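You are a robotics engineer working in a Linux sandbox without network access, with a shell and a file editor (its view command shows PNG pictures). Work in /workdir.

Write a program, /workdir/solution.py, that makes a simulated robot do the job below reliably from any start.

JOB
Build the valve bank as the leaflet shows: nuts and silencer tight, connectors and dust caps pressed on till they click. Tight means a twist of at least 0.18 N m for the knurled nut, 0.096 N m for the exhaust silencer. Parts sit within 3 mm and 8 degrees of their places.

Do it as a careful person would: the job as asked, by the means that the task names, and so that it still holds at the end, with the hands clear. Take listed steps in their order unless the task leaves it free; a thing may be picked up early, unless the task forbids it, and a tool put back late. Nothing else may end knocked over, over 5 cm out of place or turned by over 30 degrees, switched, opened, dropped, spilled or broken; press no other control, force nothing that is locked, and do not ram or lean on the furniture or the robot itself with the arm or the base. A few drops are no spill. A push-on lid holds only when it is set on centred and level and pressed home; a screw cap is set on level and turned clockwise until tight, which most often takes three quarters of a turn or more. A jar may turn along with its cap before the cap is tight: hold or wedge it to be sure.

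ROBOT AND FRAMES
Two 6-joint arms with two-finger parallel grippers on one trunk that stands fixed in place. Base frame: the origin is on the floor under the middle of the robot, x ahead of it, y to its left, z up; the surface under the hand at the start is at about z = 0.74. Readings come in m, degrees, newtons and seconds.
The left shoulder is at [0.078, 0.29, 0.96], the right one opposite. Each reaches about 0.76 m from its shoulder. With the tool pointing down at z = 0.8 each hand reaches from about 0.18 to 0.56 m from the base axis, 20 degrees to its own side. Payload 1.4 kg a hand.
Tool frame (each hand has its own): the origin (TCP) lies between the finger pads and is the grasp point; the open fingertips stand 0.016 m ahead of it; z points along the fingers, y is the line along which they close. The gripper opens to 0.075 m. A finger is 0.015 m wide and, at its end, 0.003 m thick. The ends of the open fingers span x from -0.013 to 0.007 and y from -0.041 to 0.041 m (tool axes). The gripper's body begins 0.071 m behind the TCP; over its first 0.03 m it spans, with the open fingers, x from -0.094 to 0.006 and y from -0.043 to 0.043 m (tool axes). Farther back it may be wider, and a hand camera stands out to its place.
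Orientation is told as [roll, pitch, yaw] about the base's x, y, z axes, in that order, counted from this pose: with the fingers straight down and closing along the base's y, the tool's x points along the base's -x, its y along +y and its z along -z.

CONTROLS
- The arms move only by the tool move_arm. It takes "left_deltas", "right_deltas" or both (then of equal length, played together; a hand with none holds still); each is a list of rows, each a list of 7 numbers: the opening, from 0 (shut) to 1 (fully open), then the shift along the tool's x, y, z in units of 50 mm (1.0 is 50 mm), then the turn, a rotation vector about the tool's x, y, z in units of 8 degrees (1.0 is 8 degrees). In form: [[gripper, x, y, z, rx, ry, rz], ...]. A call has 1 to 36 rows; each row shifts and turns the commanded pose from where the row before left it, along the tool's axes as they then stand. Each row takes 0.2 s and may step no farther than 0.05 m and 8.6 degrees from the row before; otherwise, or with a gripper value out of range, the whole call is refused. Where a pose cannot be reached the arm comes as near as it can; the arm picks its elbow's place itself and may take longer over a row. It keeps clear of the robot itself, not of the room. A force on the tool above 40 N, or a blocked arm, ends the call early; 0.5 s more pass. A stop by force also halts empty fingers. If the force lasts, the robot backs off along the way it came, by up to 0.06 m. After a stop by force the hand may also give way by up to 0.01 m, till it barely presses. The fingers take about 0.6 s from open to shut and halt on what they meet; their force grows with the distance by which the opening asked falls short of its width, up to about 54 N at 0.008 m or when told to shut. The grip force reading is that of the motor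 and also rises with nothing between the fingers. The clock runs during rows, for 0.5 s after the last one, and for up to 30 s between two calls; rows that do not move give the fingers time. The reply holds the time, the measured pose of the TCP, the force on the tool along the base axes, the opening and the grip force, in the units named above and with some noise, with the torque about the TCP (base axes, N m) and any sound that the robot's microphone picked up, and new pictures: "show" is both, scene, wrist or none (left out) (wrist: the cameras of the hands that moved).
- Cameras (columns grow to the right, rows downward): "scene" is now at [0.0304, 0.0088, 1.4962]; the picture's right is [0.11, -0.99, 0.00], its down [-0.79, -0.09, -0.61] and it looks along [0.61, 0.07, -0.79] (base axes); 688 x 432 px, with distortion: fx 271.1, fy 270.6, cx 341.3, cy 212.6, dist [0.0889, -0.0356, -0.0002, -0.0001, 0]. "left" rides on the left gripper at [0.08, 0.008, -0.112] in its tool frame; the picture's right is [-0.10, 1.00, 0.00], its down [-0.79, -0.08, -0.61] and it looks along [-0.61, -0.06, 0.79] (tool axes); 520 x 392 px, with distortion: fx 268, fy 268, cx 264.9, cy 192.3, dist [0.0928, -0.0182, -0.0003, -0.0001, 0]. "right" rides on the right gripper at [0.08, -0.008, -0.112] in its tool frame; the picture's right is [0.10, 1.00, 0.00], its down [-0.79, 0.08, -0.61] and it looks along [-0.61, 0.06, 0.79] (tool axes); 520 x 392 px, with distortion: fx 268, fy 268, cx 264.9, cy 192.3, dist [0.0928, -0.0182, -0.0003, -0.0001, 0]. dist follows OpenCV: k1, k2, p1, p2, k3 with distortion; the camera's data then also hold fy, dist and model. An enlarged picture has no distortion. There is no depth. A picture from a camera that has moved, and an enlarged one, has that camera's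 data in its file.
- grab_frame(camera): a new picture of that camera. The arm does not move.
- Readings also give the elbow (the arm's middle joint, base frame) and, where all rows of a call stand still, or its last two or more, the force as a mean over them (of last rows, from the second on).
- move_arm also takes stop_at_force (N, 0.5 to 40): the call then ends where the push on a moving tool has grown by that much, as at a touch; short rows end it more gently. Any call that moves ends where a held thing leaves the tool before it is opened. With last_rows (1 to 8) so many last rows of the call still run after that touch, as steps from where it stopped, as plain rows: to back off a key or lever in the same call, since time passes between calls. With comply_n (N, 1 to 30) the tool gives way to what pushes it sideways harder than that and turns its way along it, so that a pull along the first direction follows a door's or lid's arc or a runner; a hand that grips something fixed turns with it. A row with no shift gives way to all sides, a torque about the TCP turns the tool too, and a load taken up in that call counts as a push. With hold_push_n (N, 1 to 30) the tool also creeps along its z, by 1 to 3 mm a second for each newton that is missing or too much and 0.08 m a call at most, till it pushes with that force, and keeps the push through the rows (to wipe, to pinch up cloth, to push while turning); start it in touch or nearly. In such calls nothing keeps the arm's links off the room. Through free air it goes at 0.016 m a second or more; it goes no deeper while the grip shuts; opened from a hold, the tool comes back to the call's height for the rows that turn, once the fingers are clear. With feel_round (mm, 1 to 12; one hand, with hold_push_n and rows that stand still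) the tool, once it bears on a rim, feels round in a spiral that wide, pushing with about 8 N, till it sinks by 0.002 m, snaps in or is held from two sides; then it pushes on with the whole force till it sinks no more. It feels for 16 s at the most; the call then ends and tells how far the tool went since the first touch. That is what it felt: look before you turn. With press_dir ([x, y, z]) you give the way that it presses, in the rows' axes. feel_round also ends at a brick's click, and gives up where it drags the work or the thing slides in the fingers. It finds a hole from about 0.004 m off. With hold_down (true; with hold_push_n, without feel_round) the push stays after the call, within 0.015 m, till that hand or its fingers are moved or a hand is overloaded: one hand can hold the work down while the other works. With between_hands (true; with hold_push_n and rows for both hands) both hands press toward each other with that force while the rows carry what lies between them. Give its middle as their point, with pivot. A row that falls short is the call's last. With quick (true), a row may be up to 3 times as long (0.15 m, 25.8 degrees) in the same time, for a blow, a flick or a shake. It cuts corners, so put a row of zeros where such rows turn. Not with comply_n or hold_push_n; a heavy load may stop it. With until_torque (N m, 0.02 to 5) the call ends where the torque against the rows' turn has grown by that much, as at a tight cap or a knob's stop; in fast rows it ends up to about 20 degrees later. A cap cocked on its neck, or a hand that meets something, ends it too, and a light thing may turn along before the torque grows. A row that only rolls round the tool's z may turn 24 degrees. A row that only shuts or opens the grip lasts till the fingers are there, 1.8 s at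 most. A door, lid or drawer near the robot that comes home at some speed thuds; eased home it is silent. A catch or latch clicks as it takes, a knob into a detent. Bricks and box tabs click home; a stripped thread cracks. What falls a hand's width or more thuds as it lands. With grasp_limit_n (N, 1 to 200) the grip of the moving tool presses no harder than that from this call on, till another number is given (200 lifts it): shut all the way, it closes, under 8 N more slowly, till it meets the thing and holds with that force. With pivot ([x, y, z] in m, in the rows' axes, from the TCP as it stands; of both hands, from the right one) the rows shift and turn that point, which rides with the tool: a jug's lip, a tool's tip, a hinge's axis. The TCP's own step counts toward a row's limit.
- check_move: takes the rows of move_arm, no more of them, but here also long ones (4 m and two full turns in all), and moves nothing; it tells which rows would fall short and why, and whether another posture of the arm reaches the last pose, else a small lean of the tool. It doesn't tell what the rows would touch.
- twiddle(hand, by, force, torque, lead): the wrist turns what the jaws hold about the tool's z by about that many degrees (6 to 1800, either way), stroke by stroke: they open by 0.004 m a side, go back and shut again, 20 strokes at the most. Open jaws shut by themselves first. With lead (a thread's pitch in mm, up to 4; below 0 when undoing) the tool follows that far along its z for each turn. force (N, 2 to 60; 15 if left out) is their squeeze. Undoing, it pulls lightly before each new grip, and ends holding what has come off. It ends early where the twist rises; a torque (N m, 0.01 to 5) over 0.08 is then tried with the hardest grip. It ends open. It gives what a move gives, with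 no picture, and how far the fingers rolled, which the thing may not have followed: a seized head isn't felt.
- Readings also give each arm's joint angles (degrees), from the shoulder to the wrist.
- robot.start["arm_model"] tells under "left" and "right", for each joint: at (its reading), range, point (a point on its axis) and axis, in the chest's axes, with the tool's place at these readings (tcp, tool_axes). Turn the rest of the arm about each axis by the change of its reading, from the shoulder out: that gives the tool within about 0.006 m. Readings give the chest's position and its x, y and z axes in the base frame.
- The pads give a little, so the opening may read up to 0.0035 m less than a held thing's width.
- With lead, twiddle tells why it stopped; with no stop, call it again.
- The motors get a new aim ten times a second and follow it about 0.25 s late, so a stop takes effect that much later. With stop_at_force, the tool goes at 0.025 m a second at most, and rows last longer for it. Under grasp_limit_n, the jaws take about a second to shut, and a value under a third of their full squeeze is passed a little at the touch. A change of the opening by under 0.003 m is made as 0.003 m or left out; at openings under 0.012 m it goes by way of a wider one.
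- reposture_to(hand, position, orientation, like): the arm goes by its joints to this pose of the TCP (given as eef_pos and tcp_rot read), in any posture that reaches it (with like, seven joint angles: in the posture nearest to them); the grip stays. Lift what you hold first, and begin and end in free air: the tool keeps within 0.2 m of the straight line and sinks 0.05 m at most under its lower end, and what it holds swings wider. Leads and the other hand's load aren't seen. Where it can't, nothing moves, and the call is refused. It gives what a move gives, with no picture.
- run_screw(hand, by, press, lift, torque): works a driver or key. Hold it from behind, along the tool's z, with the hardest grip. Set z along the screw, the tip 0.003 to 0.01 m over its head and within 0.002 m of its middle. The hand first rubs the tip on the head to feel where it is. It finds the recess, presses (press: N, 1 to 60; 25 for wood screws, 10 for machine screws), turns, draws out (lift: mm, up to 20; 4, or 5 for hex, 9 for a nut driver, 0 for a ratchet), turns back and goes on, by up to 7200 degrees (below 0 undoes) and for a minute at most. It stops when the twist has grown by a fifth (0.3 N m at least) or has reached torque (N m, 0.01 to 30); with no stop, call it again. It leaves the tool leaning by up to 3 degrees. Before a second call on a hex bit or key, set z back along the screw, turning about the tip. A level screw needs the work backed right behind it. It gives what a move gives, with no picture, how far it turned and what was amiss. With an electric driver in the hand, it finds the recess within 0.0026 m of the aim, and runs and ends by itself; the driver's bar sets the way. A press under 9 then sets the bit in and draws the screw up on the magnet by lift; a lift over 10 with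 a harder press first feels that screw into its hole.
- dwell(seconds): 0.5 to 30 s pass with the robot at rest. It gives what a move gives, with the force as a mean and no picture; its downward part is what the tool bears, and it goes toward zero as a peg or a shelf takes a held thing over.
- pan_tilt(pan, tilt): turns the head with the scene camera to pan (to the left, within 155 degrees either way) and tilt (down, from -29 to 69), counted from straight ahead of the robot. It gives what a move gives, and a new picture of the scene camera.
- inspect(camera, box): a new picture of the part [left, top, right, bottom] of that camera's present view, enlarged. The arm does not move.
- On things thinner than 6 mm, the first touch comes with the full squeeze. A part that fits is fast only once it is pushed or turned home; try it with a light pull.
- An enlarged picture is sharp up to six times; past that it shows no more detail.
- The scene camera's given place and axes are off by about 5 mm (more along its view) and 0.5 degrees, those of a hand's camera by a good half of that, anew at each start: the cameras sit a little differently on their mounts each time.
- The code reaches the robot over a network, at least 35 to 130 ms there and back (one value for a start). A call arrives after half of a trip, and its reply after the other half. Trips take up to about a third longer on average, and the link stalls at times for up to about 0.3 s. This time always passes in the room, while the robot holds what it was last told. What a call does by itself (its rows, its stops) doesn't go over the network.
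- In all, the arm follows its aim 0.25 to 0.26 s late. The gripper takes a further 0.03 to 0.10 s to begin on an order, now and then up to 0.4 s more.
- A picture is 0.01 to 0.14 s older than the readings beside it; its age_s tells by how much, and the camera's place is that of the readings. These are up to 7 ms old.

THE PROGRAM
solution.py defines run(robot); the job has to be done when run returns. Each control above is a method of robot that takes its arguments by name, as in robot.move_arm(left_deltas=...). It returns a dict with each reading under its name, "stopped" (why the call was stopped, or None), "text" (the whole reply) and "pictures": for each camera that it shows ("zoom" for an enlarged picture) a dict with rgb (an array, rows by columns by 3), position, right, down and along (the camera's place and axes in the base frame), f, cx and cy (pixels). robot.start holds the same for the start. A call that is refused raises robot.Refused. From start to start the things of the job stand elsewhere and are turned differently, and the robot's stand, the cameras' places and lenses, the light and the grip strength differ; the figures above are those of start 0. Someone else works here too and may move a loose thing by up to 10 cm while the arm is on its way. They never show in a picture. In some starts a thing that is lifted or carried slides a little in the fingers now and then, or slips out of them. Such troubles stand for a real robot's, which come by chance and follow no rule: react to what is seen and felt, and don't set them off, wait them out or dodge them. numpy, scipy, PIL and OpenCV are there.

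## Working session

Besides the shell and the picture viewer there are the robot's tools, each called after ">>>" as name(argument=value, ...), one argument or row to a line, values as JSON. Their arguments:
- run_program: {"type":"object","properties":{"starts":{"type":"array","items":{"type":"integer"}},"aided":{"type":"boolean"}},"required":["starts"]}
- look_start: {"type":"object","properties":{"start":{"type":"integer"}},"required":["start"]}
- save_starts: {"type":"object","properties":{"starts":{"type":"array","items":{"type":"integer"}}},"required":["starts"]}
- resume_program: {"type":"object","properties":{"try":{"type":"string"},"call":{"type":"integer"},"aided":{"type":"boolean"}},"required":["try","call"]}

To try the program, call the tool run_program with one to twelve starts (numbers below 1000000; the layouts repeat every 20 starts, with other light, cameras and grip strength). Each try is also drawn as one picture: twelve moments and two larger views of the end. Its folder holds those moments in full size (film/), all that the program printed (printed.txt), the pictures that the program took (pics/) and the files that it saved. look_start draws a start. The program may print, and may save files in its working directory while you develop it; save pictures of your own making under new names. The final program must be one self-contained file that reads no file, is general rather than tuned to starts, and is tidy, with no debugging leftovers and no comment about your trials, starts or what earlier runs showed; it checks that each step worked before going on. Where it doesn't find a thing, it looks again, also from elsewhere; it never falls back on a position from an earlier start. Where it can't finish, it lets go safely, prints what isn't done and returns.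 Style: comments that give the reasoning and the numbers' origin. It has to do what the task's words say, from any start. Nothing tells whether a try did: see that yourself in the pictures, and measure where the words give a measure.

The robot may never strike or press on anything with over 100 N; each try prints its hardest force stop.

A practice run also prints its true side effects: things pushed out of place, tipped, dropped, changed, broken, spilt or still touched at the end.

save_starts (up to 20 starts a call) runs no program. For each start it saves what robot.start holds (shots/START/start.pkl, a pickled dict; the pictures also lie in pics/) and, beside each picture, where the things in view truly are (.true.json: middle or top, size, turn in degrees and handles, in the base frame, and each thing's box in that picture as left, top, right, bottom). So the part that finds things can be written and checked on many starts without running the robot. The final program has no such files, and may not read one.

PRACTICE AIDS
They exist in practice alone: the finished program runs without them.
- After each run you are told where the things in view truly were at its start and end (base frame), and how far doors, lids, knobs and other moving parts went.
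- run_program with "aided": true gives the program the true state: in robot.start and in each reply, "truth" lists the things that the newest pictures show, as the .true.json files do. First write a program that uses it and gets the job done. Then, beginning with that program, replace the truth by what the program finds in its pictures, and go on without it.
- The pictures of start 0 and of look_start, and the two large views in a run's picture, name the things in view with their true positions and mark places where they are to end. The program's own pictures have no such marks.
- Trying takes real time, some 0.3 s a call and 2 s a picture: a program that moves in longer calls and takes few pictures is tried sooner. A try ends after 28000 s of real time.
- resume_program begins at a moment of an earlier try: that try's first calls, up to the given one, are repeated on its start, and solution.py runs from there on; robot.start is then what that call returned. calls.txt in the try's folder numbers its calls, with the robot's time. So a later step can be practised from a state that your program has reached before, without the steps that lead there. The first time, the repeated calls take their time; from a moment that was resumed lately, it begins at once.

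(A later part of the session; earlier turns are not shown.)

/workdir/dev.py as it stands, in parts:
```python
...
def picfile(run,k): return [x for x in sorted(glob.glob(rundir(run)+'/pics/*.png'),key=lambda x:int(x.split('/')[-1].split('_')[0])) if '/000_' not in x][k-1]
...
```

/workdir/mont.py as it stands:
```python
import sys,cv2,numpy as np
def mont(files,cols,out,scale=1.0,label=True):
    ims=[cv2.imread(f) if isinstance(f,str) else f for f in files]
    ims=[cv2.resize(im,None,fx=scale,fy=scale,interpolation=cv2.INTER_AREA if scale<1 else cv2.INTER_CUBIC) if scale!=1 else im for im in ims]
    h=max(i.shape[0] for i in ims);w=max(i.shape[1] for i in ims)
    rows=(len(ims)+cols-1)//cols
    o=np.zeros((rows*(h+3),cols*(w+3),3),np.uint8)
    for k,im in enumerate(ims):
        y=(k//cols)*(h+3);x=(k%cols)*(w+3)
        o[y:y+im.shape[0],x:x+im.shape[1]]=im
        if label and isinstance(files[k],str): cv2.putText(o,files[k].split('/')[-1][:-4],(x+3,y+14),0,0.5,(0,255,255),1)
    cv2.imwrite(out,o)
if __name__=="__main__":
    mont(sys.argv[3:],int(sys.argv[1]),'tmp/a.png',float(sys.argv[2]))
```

```bash
cd /workdir; sed -n 270,540p src/60_job.py; cat dbg.py exp11.py dev.py
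```

```text
                self.measure_again(hand, step.base)
            self.look_at_load(hand)
            seat = self.reachable_seat(hand, step)
            if self.lower(hand, step, seat):
                step.engaged = True
                return
        raise Mishap(f"the {step.kind.name} doesn't go on")

    def lower(self, hand, step, seat):
        """Lower the part past its gates, steering it along the seat's axis. False if it stays caught.

        A load pulls the arm up to 6 mm aside, and the joints stick and slip; the trim takes that out.
        """
        foot = hand.load.at[:3, 3]
        trim, push, stalls, waits = np.zeros(3), 0.0, 0, 0
        last = self.offset(hand, seat)[2]
        height = last + gap(hand.read, hand.aim)[2]
        for _ in range(50):
            *aside, z = self.offset(hand, seat)
            log("    z%.1f push %.1f" % (height, push), self.offset(hand, seat), trim[:2], hand.force)  #D
            if z < step.inside:
                return True
            # Once it is on the tube or in the hole, these guide it.
            guided = z < step.gates[0] - 3
            trim[:2] = np.clip(trim[:2] - (0.2 if guided else 0.65) * np.array(aside), -10, 10)
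            stalls = stalls + 1 if height < z - 4.4 and last - z < 0.3 else 0
            push = min(push + 0.7, 2.1) if stalls else max(push - 0.7, 0.0)
            waits += 1
            if guided or waits > 4 or math.hypot(*aside) < 0.9 + 0.5 * max(0.0, z - step.gates[0] - 3):
                free = min([z - gate for gate in step.gates if gate < z + 2] + [z - step.let_go + 3])
                stride = float(np.clip(free - 4, 1.5, 12))
                height, waits = max(height - stride, z - 3.5 - stride), min(waits, 3)
            last = z
            aim = nudged(hand.reading_for(self.tool_for(hand, seat, height)), np.r_[trim, 0, 0, 0])
            aim = hand.leaning(aim, foot, push)
            hand.send(hand.between(hand.aim, aim, 5) + [aim])
            if stalls in (3, 5):
                hand.wiggle(stalls + 1)
            elif stalls > 6:
                break
        return False

    def press(self, hand, step):
        """Push straight down, harder and harder, till it clicks. Push fits take up to about 25 N."""
        hand.grip(0, grasp_limit_n=step.kind.squeeze * 1.7)
        try:
            for force in range(4, 34, 3):
                if hand.clicked:
                    break
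                aim = hand.leaning(hand.read, hand.load.at[:3, 3], force)
                hand.send(hand.between(hand.aim, aim, 8, 3) + [aim] * 2)
                log("    press", force, self.offset(hand, self.seat_of(step)), hand.force, hand.clicked, "w %.1f" % hand.width)  #D
        finally:
            step.fast |= hand.clicked

    # ---- checking

    def look_at_fitted(self, hand, step, at, heights=(0,)):
        """The pose of the step's part, looked for near these heights over at; None if it isn't on the seat's axis."""
        kind, reach = step.kind, max(heights)
        picture = hand.picture(carry(raised(at, reach / 2), kind.middle), kind.width + 50 + reach)
        back = inverse(hand.camera)
        doubt = np.linalg.inv(spread((1, 1, 2.5), (2, 2, 8 if kind.period else 0.01), back[:3, :3]))
        blockers = hand.blockers() + [(self.built(without=step), back @ self.bank, -0.3)]
        yaws = (0, 20, 40) if reach and kind is SILENCER else (0,)
        fits = [search_shape(picture, kind.shape, back @ spun(raised(at, height), yaw), doubt, blockers)
                for height in heights for yaw in yaws]
        if reach and max(map(Fit.merit, fits)) < 0.7:       # it may hang cocked on an edge
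            fits += [search_leaning(picture, kind.shape, back @ raised(at, gate), blockers, not kind.period) for gate in step.gates]
        fit = max(fits, key=Fit.merit)
        # Only its size tells its distance, so it is slid along the line of sight onto the axis.
        seen = hand.camera @ fit.at
        sight = unit(carry(seen, kind.middle) - hand.camera[:3, 3])
        slide = (at - seen)[:2, 3] @ sight[:2] / (sight[:2] @ sight[:2])
        seen[:3, 3] += slide * sight * (lean_of(seen) < 5)
        rel = inverse(self.seat_of(step)) @ seen  #D
        log("  fitted p%d" % self.robot.pics, step.name, round(fit.share, 2), fit.count, rel[:3, 3], "slide %.1f lean %.1f yaw %.1f" % (slide, lean_of(seen), yaw_of(rel)))  #D
        on_axis = abs(slide) < 8 and np.linalg.norm((at - seen)[:2, 3]) < 3 + 0.3 * lean_of(seen)
        return seen if fit.merit() > 0.55 and on_axis else None

    def measure_again(self, hand, step):
        """A coil that its nut has pulled upright may also have turned a little between its pins."""
        seen = self.look_at_fitted(hand, step, step.at)
        step.at = pose(step.at[:3, 3], yawed(yaw_of(step.at if seen is None else seen)))

    def accept(self, step, seen):
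        """Mark the step done if its part is fast, and seen well within the 3 mm and 8 degrees allowed."""
        seat = self.seat_of(step)
        if seen is None or not step.fast or seen[2, 3] - seat[2, 3] > 2 or lean_of(seen) > 5:
            return False
        if step.kind.period == 360 and abs(wrapped(yaw_of(seen) - yaw_of(seat))) > 6:
            return False
        # Till its nut is tight, a coil leans back by a degree or two.
        step.at = pose(seat[:3, 3], seen[:3, :3] if step.kind in COILS else yawed(yaw_of(seen)))
        return True

    # ---- screwing

    def screw(self, hand, step):
        """Turn the held part clockwise, stroke by stroke, till it takes the step's torque."""
        kind, axis, obstacles = step.kind, pose(self.seat_of(step)[:3, 3]), self.obstacles()
        opening = kind.width + 14
        tilt, first, last = best_stroke(hand, kind, axis, opening, obstacles)
        if kind.period:                     # whole sixths of a turn bring the fingers back onto flats
            first = last + (first - last + 10) // kind.period * kind.period
        log("  stroke", tilt, first, last)  #D
        hold = raised(grasp(kind, tilt), kind.height / 10 if kind is NUT else 0.5)
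        height = self.offset(hand, axis)[2]
        yaw = end = yaw_of(hand.tool @ hand.load.at)        # the first stroke is made as the part is held
        while end - 10 > last and awkwardness(hand, self.tool_for(hand, spun(axis, end - 10), height), 10, opening, obstacles) < 5:
            end -= 10
        idle = []
        for stroke in range(45):
            self.stroke(hand, step, axis, yaw, end, height, idle)
            if step.fast:
                return
            height = max(height - kind.pitch * (yaw - end) / 360, 0.0)
            hand.let_go()
            hand.opening = opening
            hand.move(*[spun(raised(axis, height), a) @ hold for a in np.linspace(end, first, 2 + int(abs(first - end) / 8))[1:]])
            if stroke % 4 == 0 or height < 2.0:
                hand.renew_aim()
                at = spun(raised(axis, height), end)
                self.look_at_bank(hand, [(kind.rough, at)])
                seen = self.look_at_fitted(hand, step, at)
                if seen is None:
                    raise Mishap(f"the {kind.name} is not seen on its thread")
                height, end = seen[2, 3] - axis[2, 3], yaw_of(seen)
            yaw = first + (wrapped(end - first + 15, kind.period) - 15 if kind.period else 0)
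            at, end = spun(raised(axis, height), yaw), last
            if abs(yaw - first) > 3:
                hand.move(at @ hold)
            self.take_hold(hand, kind, at, hold, 1.5, 1.8)
        raise Mishap(f"the {kind.name} doesn't get tight")

    def stroke(self, hand, step, axis, yaw, end, height, idle):
        """Turn the held part from yaw to end, or till it is tight.

        The torque grows by 0.04 N m a degree once the part is home. The light grip of the long turns
        slips at about the torque that is wanted; the last of it is given with a firm one, in small steps.
        """
        twist, firm = 0.0, False
        while yaw > end + 1 and not step.fast:
            snug = twist > 0.12
            if snug and not firm:
                hand.grip(0, grasp_limit_n=45)
                firm = True
            way = min(yaw - end, 2.5 if snug else 8 if firm else 20 if height < 1.2 or step.wary else 180)
            z = self.offset(hand, axis)[2]
            aims = [hand.leaning(hand.reading_for(self.tool_for(hand, spun(axis, a), z)), hand.load.at[:3, 3], 2.0)
                    for a in np.linspace(yaw, yaw - way, 1 + math.ceil(way / 7.8))[1:]]
            hand.send(hand.between(hand.aim, aims[0], 10) + aims[1:] + aims[-1:])
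            yaw -= way
            # The joints' own friction shows in the torque; it is what the free turns took.
            if height > 2.5:
                idle.append(hand.twist(axis[:3, 3]))
            twist = hand.twist(axis[:3, 3]) - (np.median(idle) if idle else 0.1)
            log("     %.0f" % yaw, self.offset(hand, axis), "raw %.2f twist %.2f" % (hand.twist(axis[:3, 3]), twist), hand.force, "w %.1f" % hand.width)  #D
            step.wary |= twist > 0.15
            step.fast = firm and twist > step.torque

    # ---- one step

    def look_at_seat(self, hand, step):
        """After a mishap: the pose of the part if it is on its tube, nipple or thread, at whatever height."""
        kind, obstacles = step.kind, self.obstacles()
        holds = [grasp(kind, tilt) for tilt in TILTS]
        _, seat, hold = min(((*self.best_seat(hand, step, hold, obstacles), hold) for hold in holds), key=lambda entry: entry[0])
        view = raised(seat @ hold, step.gates[0] + kind.height + 10)
        hand.opening = kind.width + 16
        hand.move(aloft(hand, hand.tool), aloft(hand, view), view, step=30)
        self.look_at_bank(hand)
        return self.look_at_fitted(hand, step, seat, np.arange(0, step.gates[0] + 3, 5))

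    def take_up(self, hand, step, seen):
        """Grip a part again that is on its seat's axis but not yet as it should be."""
        kind, obstacles = step.kind, self.obstacles()
        holds = [grasp(kind, tilt) for tilt in TILTS]
        options = [(*best_variant(hand, kind, seen, hold, kind.height + 10, kind.width + 14, obstacles, 30 if step.torque else 0), hold)
                   for hold in holds]
        cost, at, hold = min(options, key=lambda entry: entry[0])
        if cost == math.inf:
            raise Mishap(f"the {kind.name} can't be gripped where it sits")
        hand.opening = kind.width + 14
        hand.move(raised(at @ hold, kind.height + 10), at @ hold, step=12)
        self.take_hold(hand, kind, at, hold, 1.2, 1.2)
        hand.clicked = False
        step.fast = not (step.torque or step.click)
        step.engaged = not step.fast and lean_of(seen) < 5 and (seen - self.seat_of(step))[2, 3] < step.inside
        if not step.engaged:
            hand.rise(20)

    def fit(self, step):
        """One try at a step, from wherever an earlier try has left its part."""
        hand = step.hand
        if hand and not hand.load:
            seen = self.look_at_seat(hand, step)
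            if self.accept(step, seen):
                return
            if seen is not None:
                self.take_up(hand, step, seen)
        if not (hand and hand.load):
            step.hand, step.engaged = None, False
            self.fetch(step)
        hand = step.hand
        if not step.engaged:
            self.set_on(hand, step)
        checkpoint(step.name.replace(" ", "_") + "_in", self.robot, self)  #D
        if step.torque:
            self.screw(hand, step)
        elif step.click:
            self.press(hand, step)
        seat = pose(self.seat_of(step)[:3, 3], yawed(yaw_of(hand.tool @ hand.load.at)))
        hand.let_go()
        hand.rise(22)
        self.look_at_bank(hand, [(step.kind.rough, seat)])
        if not self.accept(step, self.look_at_fitted(hand, step, seat)):
            raise Mishap(f"the {step.kind.name} " + ("is not seen in its place" if step.fast else "hasn't clicked"))
        if step.kind is NUT:
            self.measure_again(hand, step.on.on)

    def get_clear(self, step, keep):
        """After a mishap: raise the hands. A part that is still in the air is kept or put back."""
        for hand in self.hands:
            if hand.parked:
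                continue
            hand.relax()
            hand.grip(hand.opening)
            if hand.opening == 0 and (step.engaged or not hand.holds()):
                hand.let_go()
            if carry(hand.tool, FINGERTIP)[2] < CLEAR_Z + 20:
                hand.rise(30)
            hand.move(aloft(hand, hand.tool), step=15)
            hand.renew_aim()
            if hand.load and not keep:
                self.put_back(hand, step)
        step.wary |= step.engaged
        self.surveyed &= any(hand.load for hand in self.hands)

    def do(self, step):
        """Try a step till it has worked; the last round only clears the hands away."""
        for attempt in range(self.TRIES + 1):
            try:
                if attempt:
                    self.get_clear(step, keep=attempt % 2 == 1 and attempt < self.TRIES)
                if attempt < self.TRIES:
                    self.fit(step)
                return
            except (Mishap, self.robot.Refused) as mishap:
                print(f"{step.name}: {mishap}")
                log("MISHAP [%d]" % self.robot.n, step.name, mishap)  #D
                checkpoint("mishap%d" % self.robot.n, self.robot, self)  #D


def run(robot):
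    job = Job(robot)
    for step in job.steps:
        if step.on is None or step.on.at is not None:
            job.do(step)
    for hand in job.hands:
        try:
            job.park(hand)
        except (Mishap, robot.Refused) as mishap:
            print(f"The {hand.side} hand is not back at its side: {mishap}")
    undone = [step.name for step in job.steps if step.at is None]
    print("Not done: " + ", ".join(undone) if undone else "The valve bank is built.")
# ---- development logging
import pickle as _pk, time as _time, copy as _copy
np.set_printoptions(suppress=True,precision=2,linewidth=200)
_LOG=open('log.txt','w')
def log(*a):
    print(*a,file=_LOG,flush=True)
def g6(v): return np.round(np.asarray(v)*[1,1,1,57.3,57.3,57.3],2)
def extra(r):
    keep=[l for l in r['text'].split('\n') if not any(l.startswith(k) for k in('clock','left_','right_','chest','head pan')) and 'allow a turn' not in l]
    return ' | '.join(keep)
class Tap:
    def __init__(s,robot,n=0):
        s.r=robot;s.n=n;s.start=robot.start;s.Refused=robot.Refused;s.pics=0;s.rec=open('calls.pkl','wb')
    def __getattr__(s,name):
        f=getattr(s.r,name)
        def call(**k):
            s.n+=1;r=f(**k)
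            if r.get('pictures'): s.pics+=1
            _pk.dump((s.n,name,k,{a:b for a,b in r.items() if a!='pictures'}),s.rec);s.rec.flush()
            if name not in('inspect','grab_frame','pan_tilt'):
                e=extra(r)
                if e.strip(' |'): log('   [%d]'%s.n,e[:300])
            return r
        return call
_AIMS=open('aims.pkl','wb')
_send=Hand.send
def _logged(self,aims,*a,**k):
    try: _send(self,aims,*a,**k)
    finally: _pk.dump((self.robot.n,self.side,aims[-1],self.read,self.joints,self.force,self.torque,self.width,self.tool),_AIMS);_AIMS.flush()
Hand.send=_logged
def checkpoint(name,robot,objs):
    class P(_pk.Pickler):
        def persistent_id(s,o):
            if o is robot: return 'robot'
            if isinstance(o,type) and globals().get(o.__name__) is o: return 'cls:'+o.__name__
            if isinstance(o,Kind): return 'kind:'+o.name
            if callable(o) and hasattr(o,'__name__') and globals().get(o.__name__) is o: return 'cls:'+o.__name__
    P(open('ck_%s.pkl'%name,'wb')).dump((robot.n,objs));open('cks.txt','a').write('%s %d\n'%(name,robot.n))
def restore(run,name,robot):
    class U(_pk.Unpickler):
        def persistent_load(s,i): return robot if i=='robot' else [k for k in KINDS if k.name==i[5:]][0] if i[:5]=='kind:' else globals()[i[4:]]
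    import glob
    robot.n,objs=U(open(glob.glob('/workdir/runs/%s*/ck_%s.pkl'%(run,name))[0],'rb')).load()
    return objs
def overturn(job,step,hand):
    kind=step.kind;seat=job.seat_of(step);tilt,first,last=best_stroke(hand,kind,seat,kind.width+14,job.obstacles())
    yaw=30+(wrapped(yaw_of(step.at)-30,60) if kind.period else 0);axis=pose(seat[:3,3]);at=spun(axis,yaw);hold=grasp(kind,tilt);hand.opening=kind.width+14
    hand.move(aloft(hand,hand.tool),aloft(hand,at@hold),raised(at@hold,30));hand.renew_aim();job.look_at_bank(hand)
    hand.move(at@hold,step=10);hand.settle(at@hold,1,1);hand.grip(0,grasp_limit_n=200);hand.load=Part(kind,inverse(hand.tool)@at)
    try:
        for y in np.arange(yaw-3,yaw-40,-3):
            a=hand.reading_for(job.tool_for(hand,spun(axis,y),0));hand.send(hand.between(hand.aim,a,10)+[a]);log('   over %.0f twist %.2f w %.1f'%(y,hand.twist(axis[:3,3]),hand.width))
    except Mishap as e: log(e)
    hand.let_go();hand.rise(30)
def go(robot,job,over=False):
    for step in job.steps:
        if step.at is None and (step.on is None or step.on.at is not None):
            log('====',step.name,'[%d]'%robot.n,max(h.reply['clock'] for h in job.hands))
            job.do(step);checkpoint(step.name.replace(' ','_'),robot,job)
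    if over:
        job.park(job.hands[0]);overturn(job,job.steps[0],job.hands[1]);overturn(job,job.steps[15],job.hands[1])
    job.park(*job.hands)
    print('undone',[s.name for s in job.steps if s.at is None])
def run(robot):
    robot=Tap(robot);go(robot,Job(robot))
import functools,math,pickle,json,glob,sys,time
import numpy as np,cv2
from scipy.spatial import ConvexHull
from scipy.spatial.transform import Rotation
for _f in sorted(glob.glob('/workdir/src/*.py')): exec(compile(open(_f).read(),_f,'exec'))
from mont import mont
np.set_printoptions(suppress=True,precision=2,linewidth=180)
def load(f):
    j=json.load(open(f[:-4]+'.json'));j['rgb']=cv2.imread(f)[...,::-1];return Picture(j)
def overlay(pic,items,s=2,flip=True,gam=0.7,blockers=()):
    im=cv2.resize(((pic.rgb[...,::-1]/255.)**gam*255).astype(np.uint8),None,fx=s,fy=s,interpolation=cv2.INTER_CUBIC)
    for shape,at in items:
        idx,P,T=visible_edges(pic,shape,at,blockers)
        if not len(idx): continue
        px,n=edge_normals(pic,at,P[idx],T[idx]);o,w=pic.nearest_edges(px,n,2)
        for p,oo,ww in zip(px,o,w):
            cv2.circle(im,tuple(np.round(((p+.5)*s-.5)*8).astype(int)),7,(0,255,0) if ww>0.1 and abs(oo)<1 else (255,0,255),-1,cv2.LINE_AA,3)
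    return im[::-1,::-1].copy() if flip else im
def log(*a): print(*a)
def g6(v): return np.round(np.asarray(v)*[1,1,1,57.3,57.3,57.3],2)
class Fake:
    pics=0;n=0
def rundir(run): return glob.glob('/workdir/runs/%s*'%run)[0]
def restore(run,name,robot=Fake()):
    class U(pickle.Unpickler):
        def persistent_load(s,i): return robot if i=='robot' else [k for k in KINDS if k.name==i[5:]][0] if i[:5]=='kind:' else globals()[i[4:]]
    return U(open(rundir(run)+'/ck_%s.pkl'%name,'rb')).load()[1]
def picfile(run,k): return [x for x in sorted(glob.glob(rundir(run)+'/pics/*.png'),key=lambda x:int(x.split('/')[-1].split('_')[0])) if '/000_' not in x][k-1]
def pic(run,k): return load(picfile(run,k))
```

```bash
cd /workdir; ls runs | tail -12; grep -n "MISHAP" runs/022*/log.txt | cut -c1-200; awk '/==== silencer/,/==== left dust/' runs/022_start106/log.txt | grep -v "^    z" | cut -c1-170 | sed -n 20,100p
```

```text
018_start4
018_start7
019_start2
019_start4
020_start2
020_start4
021_start101
021_start103
022_start105
022_start106
022_start107
022_start108
runs/022_start105/log.txt:16:MISHAP [32] silencer stopped in row 4 (right hand): the held thing left the tool; the commanded pose is now the measured one
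runs/022_start105/log.txt:21:MISHAP [46] silencer no silencer is found that can be taken to its seat
runs/022_start105/log.txt:23:MISHAP [52] silencer no silencer is found that can be taken to its seat
runs/022_start105/log.txt:25:MISHAP [58] silencer no silencer is found that can be taken to its seat
runs/022_start105/log.txt:27:MISHAP [64] silencer no silencer is found that can be taken to its seat
runs/022_start105/log.txt:29:MISHAP [70] silencer no silencer is found that can be taken to its seat
runs/022_start106/log.txt:70:MISHAP [128] silencer stopped in row 14 (right hand): the held thing left the tool; the commanded pose is now the measured one
runs/022_start106/log.txt:115:MISHAP [196] middle dust cap the dust cap is not where it was
runs/022_start106/log.txt:567:MISHAP [847] middle nut stopped in row 20 (right hand): the arm was blocked; the commanded pose is now the measured one
runs/022_start107/log.txt:76:MISHAP [135] silencer stopped in row 13 (right hand): the held thing left the tool; the commanded pose is now the measured one
runs/022_start107/log.txt:242:MISHAP [364] right spacer stopped in row 5 (left hand): the held thing left the tool; the commanded pose is now the measured one
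runs/022_start107/log.txt:276:MISHAP [413] left coil no black coil is found that can be taken to its seat
runs/022_start107/log.txt:279:MISHAP [425] left coil no black coil is found that can be taken to its seat
runs/022_start107/log.txt:281:MISHAP [431] left coil no black coil is found that can be taken to its seat
runs/022_start107/log.txt:283:MISHAP [437] left coil no black coil is found that can be taken to its seat
runs/022_start108/log.txt:802:MISHAP [1210] right nut stopped in row 3 (right hand): the held thing left the tool; the commanded pose is now the measured one
  renew [-0.22 -1.34 -0.84  0.15  0.31 -0.02] [-0.92 -0.64 -0.94  0.16  0.4   0.11]
  bank p22 True 0.64 604 [-0.08  0.01  1.02 -0.27  0.02 -0.12]
  fitted p23 silencer 0.92 463 [-0.27  0.03  5.07] slide -0.9 lean 0.7 yaw -30.4
  settle [-0.23 -0.13 -1.16]
     -40 [-0.09  0.64  2.53] raw 0.09 twist 0.02 [-1.3 -1.4  0.8] w 17.3
  settle [ 0.19  0.54 -0.81]
     -40 [-0.01 -0.14  3.19] raw 0.08 twist 0.00 [-1.  -1.1  1. ] w 17.3
  settle [ 0.22  0.   -0.76]
     -40 [-0.39  0.02  3.15] raw 0.08 twist -0.00 [-1.6 -2.2  0.4] w 17.3
  settle [ 0.3   0.54 -1.53]
     -40 [-0.34 -0.04  2.28] raw 0.04 twist -0.03 [-1.6 -1.   1.7] w 17.3
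  renew [ 0.17 -0.03 -1.91 -0.05  0.14  0.28] [ 0.17 -0.13 -2.01 -0.05  0.14  0.18]
  bank p24 True 0.67 624 [ 0.   -0.4   0.61 -0.1  -0.02 -0.04]
  fitted p25 silencer 0.95 445 [-0.32  0.03  3.74] slide -0.7 lean 0.7 yaw -38.3
  settle [-0.22  0.51 -1.23]
     -40 [0.39 0.49 0.96] raw 0.07 twist -0.01 [-2.2 -1.1  0. ] w 17.3
  settle [ 1.05  0.07 -1.16]
     -40 [-0.82 -0.72  1.93] raw 0.02 twist -0.04 [-1.8 -1.   0.8] w 17.3
  settle [-0.07  0.14 -1.13]
     -40 [0.26 0.16 1.74] raw 0.04 twist -0.02 [-2.3 -0.6 -0.1] w 17.3
  settle [-0.01 -0.96 -1.15]
     -40 [-0.74  0.47  1.42] raw 0.06 twist 0.00 [-2.8 -1.2  1.6] w 17.3
  renew [-0.51 -0.67 -1.35 -0.08  0.34  0.27] [-0.61 -0.67 -1.35 -0.08  0.34  0.27]
  bank p26 True 0.63 598 [-0.09  0.07  0.5  -0.07 -0.02  0.02]
  fitted p27 silencer 0.95 450 [-0.34  0.03  2.43] slide -0.8 lean 0.6 yaw -38.8
  settle [0.55 0.28 0.12]
     -40 [-0.74  0.15  0.12] raw 0.06 twist -0.00 [-0.9 -1.   0.8] w 17.3
  settle [-0.29 -0.71 -1.69]
     -40 [-0.6   0.65 -0.94] raw 0.07 twist 0.01 [-1.5 -1.6  1.2] w 17.3
  renew [ 0.32  0.11 -1.34  0.14  0.32  0.07] [ 0.42 -0.19 -1.34  0.14  0.32  0.07]
  bank p28 True 0.69 618 [-0.17  0.2   0.51 -0.01 -0.03  0.01]
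  fitted p29 silencer 0.96 445 [-0.39  0.04  1.72] slide -0.7 lean 0.6 yaw -38.4
  settle [ 0.35 -0.41 -0.73]
     -40 [-0.43  0.32 -0.25] raw 0.12 twist 0.05 [ 1.2 -0.7 -0.2] w 17.3
  renew [ 0.57 -0.94 -1.24  0.09 -0.04  0.21] [ 0.47 -0.94 -1.34  0.09 -0.04  0.21]
  bank p30 True 0.68 605 [ 0.07 -0.13  0.2  -0.06 -0.04  0.01]
  fitted p31 silencer 0.95 457 [-0.33  0.03  1.4 ] slide -0.8 lean 0.7 yaw -39.5
  settle [ 0.39 -0.79 -1.63]
   [128] stopped in row 14 (right hand): the held thing left the tool; the commanded pose is now the measured one
MISHAP [128] silencer stopped in row 14 (right hand): the held thing left the tool; the commanded pose is now the measured one
  renew [ 3.17  0.8   6.53  0.1  -1.15 -0.11] [ 1.97  0.9   4.23  0.26 -0.79 -0.01]
  bank p32 True 0.74 1092 [-0.18 -0.77 -0.08  0.1   0.03  0.08]
  fitted p33 silencer 0.94 449 [ 0.12 -0.05  0.48] slide -0.7 lean 0.4 yaw 119.4
  settle [ 0.   -0.12  0.35]
  stroke 20 80 -40
     39 [ 2.04  0.85 -0.96] raw 0.25 twist 0.15 [ 3.  -0.3  1.2] w 19.4
     36 [ 2.41  0.49 -1.06] raw 0.44 twist 0.34 [3.5 0.5 1.6] w 19.2
  bank p34 True 0.82 999 [ 0.01  0.6   0.49  0.06  0.   -0.02]
  fitted p35 silencer 0.75 443 [-0.03  0.03  0.23] slide -0.8 lean 0.4 yaw 56.6
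==== left dust cap [147] 245.5
```

```bash
cd /workdir; awk '/==== middle nut/,/==== left connector/' runs/022_start108/log.txt | grep -v "^    z" | cut -c1-170 | tail -n 150 | head -150
```

```text
     -20 [ 1.24  0.68 -0.58] raw 0.07 twist 0.01 [-4.2 -3.8  0.4] w 24.3
     -40 [1.34 0.96 0.57] raw 0.00 twist -0.06 [-0.9 -1.8  1.2] w 24.3
  renew [-0.27 -0.8  -0.98 -0.05  0.53  0.22] [-0.47 -0.6  -1.98 -0.05  0.53  0.22]
  bank p192 True 0.59 1589 [-0.12 -0.1   0.3  -0.04  0.06 -0.02]
  fitted p193 middle nut 0.89 444 [0.29 0.07 0.6 ] slide 1.1 lean 0.3 yaw -40.0
  settle [ 0.73 -0.15 -0.43]
     80 [ 0.61  2.08 -0.02] raw 0.09 twist 0.03 [-5.5 -3.5  0.8] w 25.1
     60 [1.27 1.65 0.07] raw 0.09 twist 0.03 [1.9 1.3 2. ] w 25.1
     40 [ 1.7   0.61 -0.24] raw 0.09 twist 0.03 [2.1 1.5 1.9] w 25.1
     20 [ 1.45  0.04 -0.96] raw 0.04 twist -0.02 [-2.   0.   1.7] w 25.1
     0 [ 2.24 -1.25 -0.99] raw 0.01 twist -0.05 [6.2 4.3 1.7] w 25.1
     -20 [ 1.29 -0.31 -1.54] raw 0.05 twist -0.01 [-2.8 -3.7  0.3] w 25.1
     -40 [ 0.56  0.6  -0.94] raw 0.07 twist 0.01 [-3.1 -3.3  0.1] w 25.1
  renew [-0.25 -0.29 -2.23 -0.    0.16  0.07] [-0.35 -0.29 -2.23 -0.    0.16  0.07]
  bank p194 True 0.61 1591 [ 0.42 -0.35  0.27 -0.04  0.08 -0.05]
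  fitted p195 middle nut 0.9 446 [0.42 0.1  0.16] slide 1.4 lean 0.4 yaw -40.0
  settle [-0.69  0.3  -1.01]
     80 [-0.33  1.57 -1.52] raw 0.08 twist 0.02 [4.9 2.3 3.6] w 25.1
     60 [ 0.44  1.84 -2.09] raw 0.09 twist 0.03 [3.3 2.9 2.3] w 25.1
     40 [ 0.41  2.04 -2.33] raw 0.04 twist -0.02 [2.4 0.6 2.1] w 25.1
     20 [ 1.    1.04 -2.69] raw 0.05 twist -0.01 [2.9 1.6 2. ] w 25.1
     0 [ 1.46  0.75 -3.44] raw 0.05 twist -0.01 [-2.2 -1.1  0. ] w 25.1
     -20 [ 1.4   1.47 -2.9 ] raw 0.05 twist -0.01 [6.6 4.6 1.1] w 25.1
     -40 [ 1.7   0.85 -3.32] raw 0.29 twist 0.23 [-10.1 -10.4   0.1] w 24.7
  renew [ 0.1  -0.75 -1.28  0.07  0.44  0.19] [ 0.1  -0.75 -1.28  0.07  0.44  0.19]
  bank p196 True 0.52 1564 [ 0.17 -0.01 -0.13 -0.03  0.05 -0.07]
  fitted p197 middle nut 0.87 445 [ 0.3   0.07 -0.18] slide 0.5 lean 0.3 yaw -40.0
  settle [-0.19 -0.82 -1.37]
     80 [0.32 2.43 0.32] raw 0.09 twist 0.03 [3.6 1.4 2.9] w 24.7
     60 [ 0.8   1.58 -0.27] raw 0.27 twist 0.21 [2.6 2.3 2.3] w 25.1
     58 [1.25 1.61 0.32] raw 0.46 twist 0.40 [10.1  4.9  3.6] w 25.1
  bank p198 True 0.61 1868 [ 0.35 -1.51  1.02 -0.15  0.12  0.08]
  fitted p199 middle nut 0.86 459 [ 0.52 -0.26  0.3 ] slide 1.1 lean 0.3 yaw 59.9
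  fitted p200 middle coil 0.86 689 [-0.14  0.07  0.29] slide 0.2 lean 0.3 yaw -0.6
==== right nut [1047] 1548.7
choose 6.9 right [ 455. -281.] tilt 15 yaw -0
  renew [-0.25 -0.33 -3.77 -0.19  0.24 -0.21] [-0.25 -1.63 -2.17 -0.2   0.04 -0.31]
  part p201 0.81 446 [-0.17  1.49  0.01 -0.02  0.07 -0.  ]
  part p202 0.84 453 [-0.18 -0.83 -0.08 -0.04  0.03 -0.  ]
  settle [ 0.5  -0.33  0.4 ]
  load p203 0.96 331 [ 0.46  0.37  0.64  0.2  -0.23 -0.  ] w 25.1
  bank p204 True 0.64 2948 [ 0.1  -0.3   0.05  0.13  0.    0.05]
  bank p205 True 0.65 2926 [ 0.12 -0.04 -0.21  0.04 -0.03  0.02]
  load p206 0.94 331 [-0.04 -0.02  0.08  0.11 -0.05 -0.  ] w 25.1
  stroke 15 70 -70
     -60 [0.5  0.12 6.82] raw 0.09 twist 0.00 [-2.7 -1.2  0.2] w 25.1
  renew [-0.22  0.92  1.24  0.08  0.11  0.22] [-0.12  0.62  1.04  0.08  0.11  0.22]
  bank p207 True 0.64 2088 [-0.04 -0.57  0.54  0.03  0.23  0.01]
  fitted p208 right nut 0.84 452 [ 0.71 -0.2   7.01] slide 2.0 lean 0.5 yaw -60.2
  settle [-0.12  1.43  0.13]
     -70 [ 0.88 -0.99  6.51] raw -0.05 twist -0.07 [-4.9 -3.4 -0.2] w 25.1
  settle [-0.61  0.35 -1.  ]
     -70 [ 0.19 -0.44  5.12] raw 0.03 twist 0.00 [-2.7 -1.6  1.3] w 24.7
  settle [-0.18  0.72 -1.66]
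     -70 [-0.37  0.14  3.86] raw 0.05 twist 0.01 [-3.5 -1.9  0.5] w 24.7
  settle [ 0.05  0.67 -1.44]
     -70 [-0.86  0.34  2.42] raw 0.11 twist 0.06 [-9.  -5.6  0.4] w 25.1
  renew [-0.2   0.09 -1.92 -0.07  0.22  0.24] [-0.2   0.09 -1.62 -0.07  0.22  0.24]
  bank p209 True 0.62 2088 [ 0.22 -0.72  0.35  0.06  0.17  0.03]
  fitted p210 right nut 0.85 455 [ 0.69 -0.2   5.01] slide 2.0 lean 0.3 yaw -70.0
  settle [0.31 0.66 0.32]
     -70 [-0.63  0.15 -0.14] raw 0.07 twist 0.01 [-3.1 -2.6  0. ] w 24.7
  settle [-0.64  0.49 -1.73]
     -70 [ 0.06 -0.11  2.22] raw 0.09 twist 0.02 [-8.6 -5.4 -0.6] w 24.3
  settle [ 0.06  0.37 -0.71]
     -70 [-0.05 -1.22  1.23] raw 0.05 twist -0.01 [-3.7 -2.7  0.3] w 25.1
  settle [ 0.3   1.06 -0.81]
     -70 [-0.01 -1.38  0.61] raw 0.06 twist 0.00 [-2.4 -1.8 -0.7] w 24.7
  renew [ 2.15  0.36 -2.9   0.14  0.2   0.46] [ 0.55  0.26 -2.6   0.09  0.32  0.28]
  bank p211 True 0.63 2073 [-0.06 -0.41  0.11  0.06  0.16  0.01]
  fitted p212 right nut 0.83 456 [ 0.72 -0.21  3.04] slide 1.9 lean 0.4 yaw -70.0
  settle [-0.62  0.14  0.19]
     -70 [ 0.31 -0.51  1.38] raw 0.04 twist -0.02 [-4.  -1.4 -0.4] w 24.7
  settle [-0.3   0.6  -1.19]
     -70 [-0.15  0.1   0.44] raw 0.06 twist 0.00 [-2.5 -3.3  0.4] w 25.1
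  settle [ 0.07 -0.01  0.09]
     -70 [-0.39  0.5   0.92] raw 0.03 twist -0.03 [ 1.2 -0.4  1.2] w 24.3
  renew [-0.73 -0.07 -1.3  -0.1   0.37  0.08] [-0.73 -0.07 -1.3  -0.1   0.37  0.08]
  bank p213 True 0.63 1991 [ 0.13 -0.94 -0.32  0.04  0.17 -0.07]
  fitted p214 right nut 0.84 455 [ 0.71 -0.2   1.65] slide 1.6 lean 0.5 yaw -70.0
  settle [-0.98  0.83 -0.97]
     -70 [ 1.3  -0.12  0.83] raw 0.05 twist -0.01 [5.6 3.5 1.6] w 24.7
  renew [-0.66 -0.6  -0.97 -0.02  0.31  0.19] [-0.66 -0.6  -1.07 -0.07  0.44  0.22]
  bank p215 True 0.65 1991 [ 0.12 -0.52 -0.17  0.03  0.18  0.03]
  fitted p216 right nut 0.87 454 [ 0.7  -0.2   1.09] slide 1.7 lean 0.4 yaw -70.0
  settle [-1.15  0.35 -1.  ]
     50 [-0.4   0.49  1.41] raw 0.11 twist 0.05 [-0.3  0.5  1.9] w 25.1
     30 [0.35 1.02 1.33] raw 0.07 twist 0.02 [4.6 2.4 2.8] w 25.1
     10 [0.24 1.36 0.31] raw 0.07 twist 0.01 [-1.6 -1.3  1.2] w 25.1
     -10 [ 1.   1.3 -0.4] raw 0.05 twist -0.01 [-1.8 -0.8  1.5] w 25.1
     -30 [ 1.47  1.29 -0.62] raw 0.05 twist -0.00 [-1.8 -0.8  0.7] w 25.1
     -50 [ 1.32  1.   -0.46] raw 0.07 twist 0.02 [-6.6 -3.6  0.6] w 25.1
     -70 [0.61 0.57 0.26] raw 0.08 twist 0.03 [-2.7 -1.9  1. ] w 25.1
  renew [-0.92 -0.45 -2.71  0.07  0.25  0.2 ] [-1.12 -0.05 -2.61  0.07  0.25  0.3 ]
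  bank p217 True 0.63 1985 [ 0.13 -0.61 -0.17  0.03  0.1   0.03]
  fitted p218 right nut 0.83 454 [ 0.73 -0.2   0.59] slide 1.7 lean 0.6 yaw -70.0
  settle [-0.28  0.81 -0.51]
     50 [ 0.34  0.42 -0.39] raw 0.05 twist -0.01 [-1.1  0.2  1.2] w 24.7
     30 [ 0.54  0.21 -1.17] raw 0.01 twist -0.04 [-7.3 -3.5  0.9] w 24.3
     10 [ 1.05  0.56 -1.4 ] raw -0.03 twist -0.09 [-3.5 -1.7  1. ] w 24.3
     -10 [ 1.17  0.73 -2.18] raw 0.09 twist 0.04 [-3.1 -2.5 -0.2] w 24.3
     -30 [ 1.35  0.51 -2.11] raw 0.08 twist 0.03 [-4.4 -3.5  0. ] w 24.3
     -50 [ 1.56 -0.9  -2.2 ] raw 0.06 twist 0.01 [-10.7  -6.2   0.6] w 24.3
     -70 [ 0.58 -0.94 -1.57] raw -0.00 twist -0.06 [-2.8 -1.5  1.5] w 24.3
  renew [ 0.34  1.36 -0.89 -0.12  0.31  0.28] [ 0.24  1.16 -1.09 -0.12  0.31  0.28]
  bank p219 True 0.64 2002 [ 0.22  0.19  0.14  0.04  0.09 -0.01]
  fitted p220 right nut 0.87 456 [ 0.69 -0.2   0.15] slide 1.7 lean 0.5 yaw -70.0
  settle [ 0.01  0.91 -1.29]
     50 [1.55 0.6  0.33] raw 0.08 twist 0.02 [ 0.2 -0.1  1.4] w 24.7
     30 [ 1.39  1.14 -0.49] raw 0.04 twist -0.01 [-2.3 -0.8  0.3] w 24.7
     10 [ 1.88  0.77 -0.87] raw 0.07 twist 0.01 [-3.  -1.9  1.4] w 24.7
     -10 [ 1.78  0.75 -1.25] raw 0.06 twist 0.01 [-1.3 -1.   0.5] w 24.7
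     -30 [ 1.95  0.12 -1.66] raw 0.14 twist 0.08 [-3.2 -3.4  0.7] w 24.7
     -50 [-0.33  1.97 -1.04] raw 0.11 twist 0.06 [6.1 2.6 1.7] w 24.7
     -70 [ 0.35  0.44 -0.68] raw 0.13 twist 0.07 [7.3 2.9 2.3] w 25.1
  renew [-0.32  0.72 -1.91  0.05  0.44  0.33] [-0.12  0.42 -1.61  0.01  0.35  0.31]
  bank p221 True 0.63 1969 [ 0.9  -1.26  0.3  -0.06  0.13 -0.04]
  fitted p222 right nut 0.86 455 [ 0.82 -0.23  0.09] slide 1.7 lean 0.5 yaw -70.0
  settle [-1.    0.2  -1.04]
     50 [ 3.52  2.96 -0.71] raw 0.27 twist 0.21 [-4.4 -3.2  0.4] w 24.3
     48 [ 3.74  3.04 -0.96] raw 0.34 twist 0.29 [-9.3 -3.9  0.4] w 24.3
     45 [ 4.56  3.84 -0.5 ] raw 0.12 twist 0.07 [-0.6 -0.1  0.2] w 23.9
     37 [ 6.54  4.68 -1.13] raw 0.27 twist 0.22 [-8.3 -4.3  0.3] w 23.2
     34 [ 7.47  4.37 -0.73] raw 0.15 twist 0.10 [-4.3 -1.3  0.2] w 23.2
   [1210] stopped in row 3 (right hand): the held thing left the tool; the commanded pose is now the measured one
MISHAP [1210] right nut stopped in row 3 (right hand): the held thing left the tool; the commanded pose is now the measured one
  renew [ 2.68  1.44  2.08  0.4  -0.69  0.04] [ 1.78  0.64  0.48  0.1  -0.49 -0.02]
  bank p223 True 0.64 3056 [ 0.3  -0.08  0.04  0.09 -0.01  0.05]
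  fitted p224 right nut 0.83 442 [ 0.27 -0.4   0.09] slide -0.1 lean 0.2 yaw 30.0
  settle [ 0.25  0.24 -0.99]
  stroke 15 70 -70
     10 [-0.05  0.59 -3.18] raw 0.15 twist 0.05 [-5.4 -3.  -0.1] w 25.1
     -10 [ 0.26  0.42 -3.51] raw 0.25 twist 0.15 [1.1 0.5 2.8] w 24.7
     -12 [ 0.3   0.23 -3.71] raw 0.39 twist 0.29 [0.6 0.  2.3] w 24.7
     -15 [-0.17  0.29 -3.73] raw 0.42 twist 0.32 [-4.3 -2.7  0.2] w 24.7
     -17 [-0.42  0.42 -3.75] raw 0.34 twist 0.24 [-2.2 -2.3  0. ] w 25.1
     -20 [-0.81  0.39 -3.76] raw 0.29 twist 0.19 [-2.7 -2.   0.7] w 25.1
     -22 [-0.96  0.51 -3.83] raw 0.23 twist 0.13 [-2.7 -1.5  1.2] w 24.7
     -25 [-0.52  0.61 -4.1 ] raw 0.25 twist 0.15 [-1.7 -1.2  0.9] w 24.7
     -27 [-0.08  0.42 -3.87] raw 0.21 twist 0.11 [-4.2 -2.4  0.8] w 24.7
     -35 [ 0.67  0.35 -3.9 ] raw 0.25 twist 0.15 [-4.2 -3.   1.3] w 24.3
     -38 [ 0.61 -0.18 -3.65] raw 0.24 twist 0.14 [-2.4 -1.5  0.9] w 24.3
     -40 [ 0.68 -0.16 -3.63] raw 0.26 twist 0.16 [ 0.  -1.   2.4] w 24.3
     -43 [ 0.7  -0.4  -3.48] raw 0.31 twist 0.21 [1.9 1.6 1.2] w 24.3
     -45 [ 1.32 -0.68 -3.58] raw 0.37 twist 0.27 [2.7 0.9 2.3] w 24.3
     -48 [ 1.26 -0.88 -3.72] raw 0.51 twist 0.41 [-2.6 -2.2  1.7] w 24.3
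  bank p225 True 0.6 1581 [-0.19  0.25  0.38  0.17 -0.12 -0.09]
  fitted p226 right nut 0.87 450 [0.01 0.01 0.1 ] slide -0.4 lean 0.3 yaw -43.9
  fitted p227 right coil 0.85 596 [ 0.13  0.16 -0.6 ] slide -0.5 lean 0.1 yaw -3.1
==== left connector [1243] 1882.0
```

```bash
cd /workdir; cat mont.py | head -30; grep -n "survey" runs/022_start105/log.txt | cut -c1-120 | head -4; cat > t40.py <<'E'
from dev import *
ims=[cv2.imread(picfile('022_start105',k)) for k in range(20,26)]
print([i.shape for i in ims])
cv2.imwrite('o.png',np.vstack([np.hstack(ims[3:6]),np.hstack(ims[0:3])]))
E
sed -n 10,22p runs/022_start105/log.txt | cut -c1-160
```

```text
import sys,cv2,numpy as np
def mont(files,cols,out,scale=1.0,label=True):
    ims=[cv2.imread(f) if isinstance(f,str) else f for f in files]
    ims=[cv2.resize(im,None,fx=scale,fy=scale,interpolation=cv2.INTER_AREA if scale<1 else cv2.INTER_CUBIC) if scale!=1 else im for im in ims]
    h=max(i.shape[0] for i in ims);w=max(i.shape[1] for i in ims)
    rows=(len(ims)+cols-1)//cols
    o=np.zeros((rows*(h+3),cols*(w+3),3),np.uint8)
    for k,im in enumerate(ims):
        y=(k//cols)*(h+3);x=(k%cols)*(w+3)
        o[y:y+im.shape[0],x:x+im.shape[1]]=im
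        if label and isinstance(files[k],str): cv2.putText(o,files[k].split('/')[-1][:-4],(x+3,y+14),0,0.5,(0,255,255),1)
    cv2.imwrite(out,o)
if __name__=="__main__":
    mont(sys.argv[3:],int(sys.argv[1]),'tmp/a.png',float(sys.argv[2]))
2:survey p8 [507.54  -8.83 778.  ] 19 seal ring [482. 214.] -0; seal ring [445. 275.] -0; seal ring [407. 336.] -0; blue
20:survey p26 [507.54  -8.83 778.  ] 18 seal ring [482. 214.] 0; seal ring [407. 336.] -0; seal ring [445. 275.] 0; blue
22:survey p32 [507.54  -8.83 778.  ] 18 seal ring [482. 214.] 0; seal ring [407. 336.] -0; seal ring [445. 275.] 0; blue
24:survey p38 [507.54  -8.83 778.  ] 18 seal ring [482. 214.] 0; seal ring [407. 336.] 0; seal ring [445. 275.] -0; blue
  renew [-0.75  1.12 -6.21 -0.01  0.21 -0.24] [-0.75  1.12 -6.11 -0.01  0.21 -0.24]
  part p16 0.84 449 [-0.47 -3.21 -0.13 -0.17  0.05 10.02]
  part p17 0.9 451 [ 0.21  0.22 -0.04 -0.16  0.07 -0.32]
  settle [-0.68  0.03 -0.56]
  load p18 0.97 312 [0.12 0.23 1.92 0.07 0.39 0.28] w 17.3
   [32] stopped in row 4 (right hand): the held thing left the tool; the commanded pose is now the measured one
MISHAP [32] silencer stopped in row 4 (right hand): the held thing left the tool; the commanded pose is now the measured one
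  renew [ 0.15  1.37  1.83  0.06 -0.1   0.14] [-0.15 -0.93  0.43  0.06 -0.1  -0.06]
  bank p19 True 0.75 1149 [0.5  0.37 0.93 0.04 0.14 0.06]
  fitted p20 silencer 0.21 450 [-10.3  -14.43   3.92] slide 16.3 lean 9.0 yaw -7.0
survey p26 [507.54  -8.83 778.  ] 18 seal ring [482. 214.] 0; seal ring [407. 336.] -0; seal ring [445. 275.] 0; blue coil [509. 315.] 32; green coil [547. 253.
MISHAP [46] silencer no silencer is found that can be taken to its seat
survey p32 [507.54  -8.83 778.  ] 18 seal ring [482. 214.] 0; seal ring [407. 336.] -0; seal ring [445. 275.] 0; blue coil [509. 315.] 32; green coil [547. 253.
```

```bash
cd /workdir; cat > t40.py <<'E'
from dev import *
ims=[cv2.imread(picfile('022_start105',k)) for k in range(21,27)]
o=np.vstack([np.hstack(ims[3:6]),np.hstack(ims[0:3])])
cv2.imwrite('tmp/a.png',cv2.resize(o,None,fx=0.9,fy=0.9,interpolation=cv2.INTER_AREA))
E
python3 t40.py
```

```text
(no output)
```

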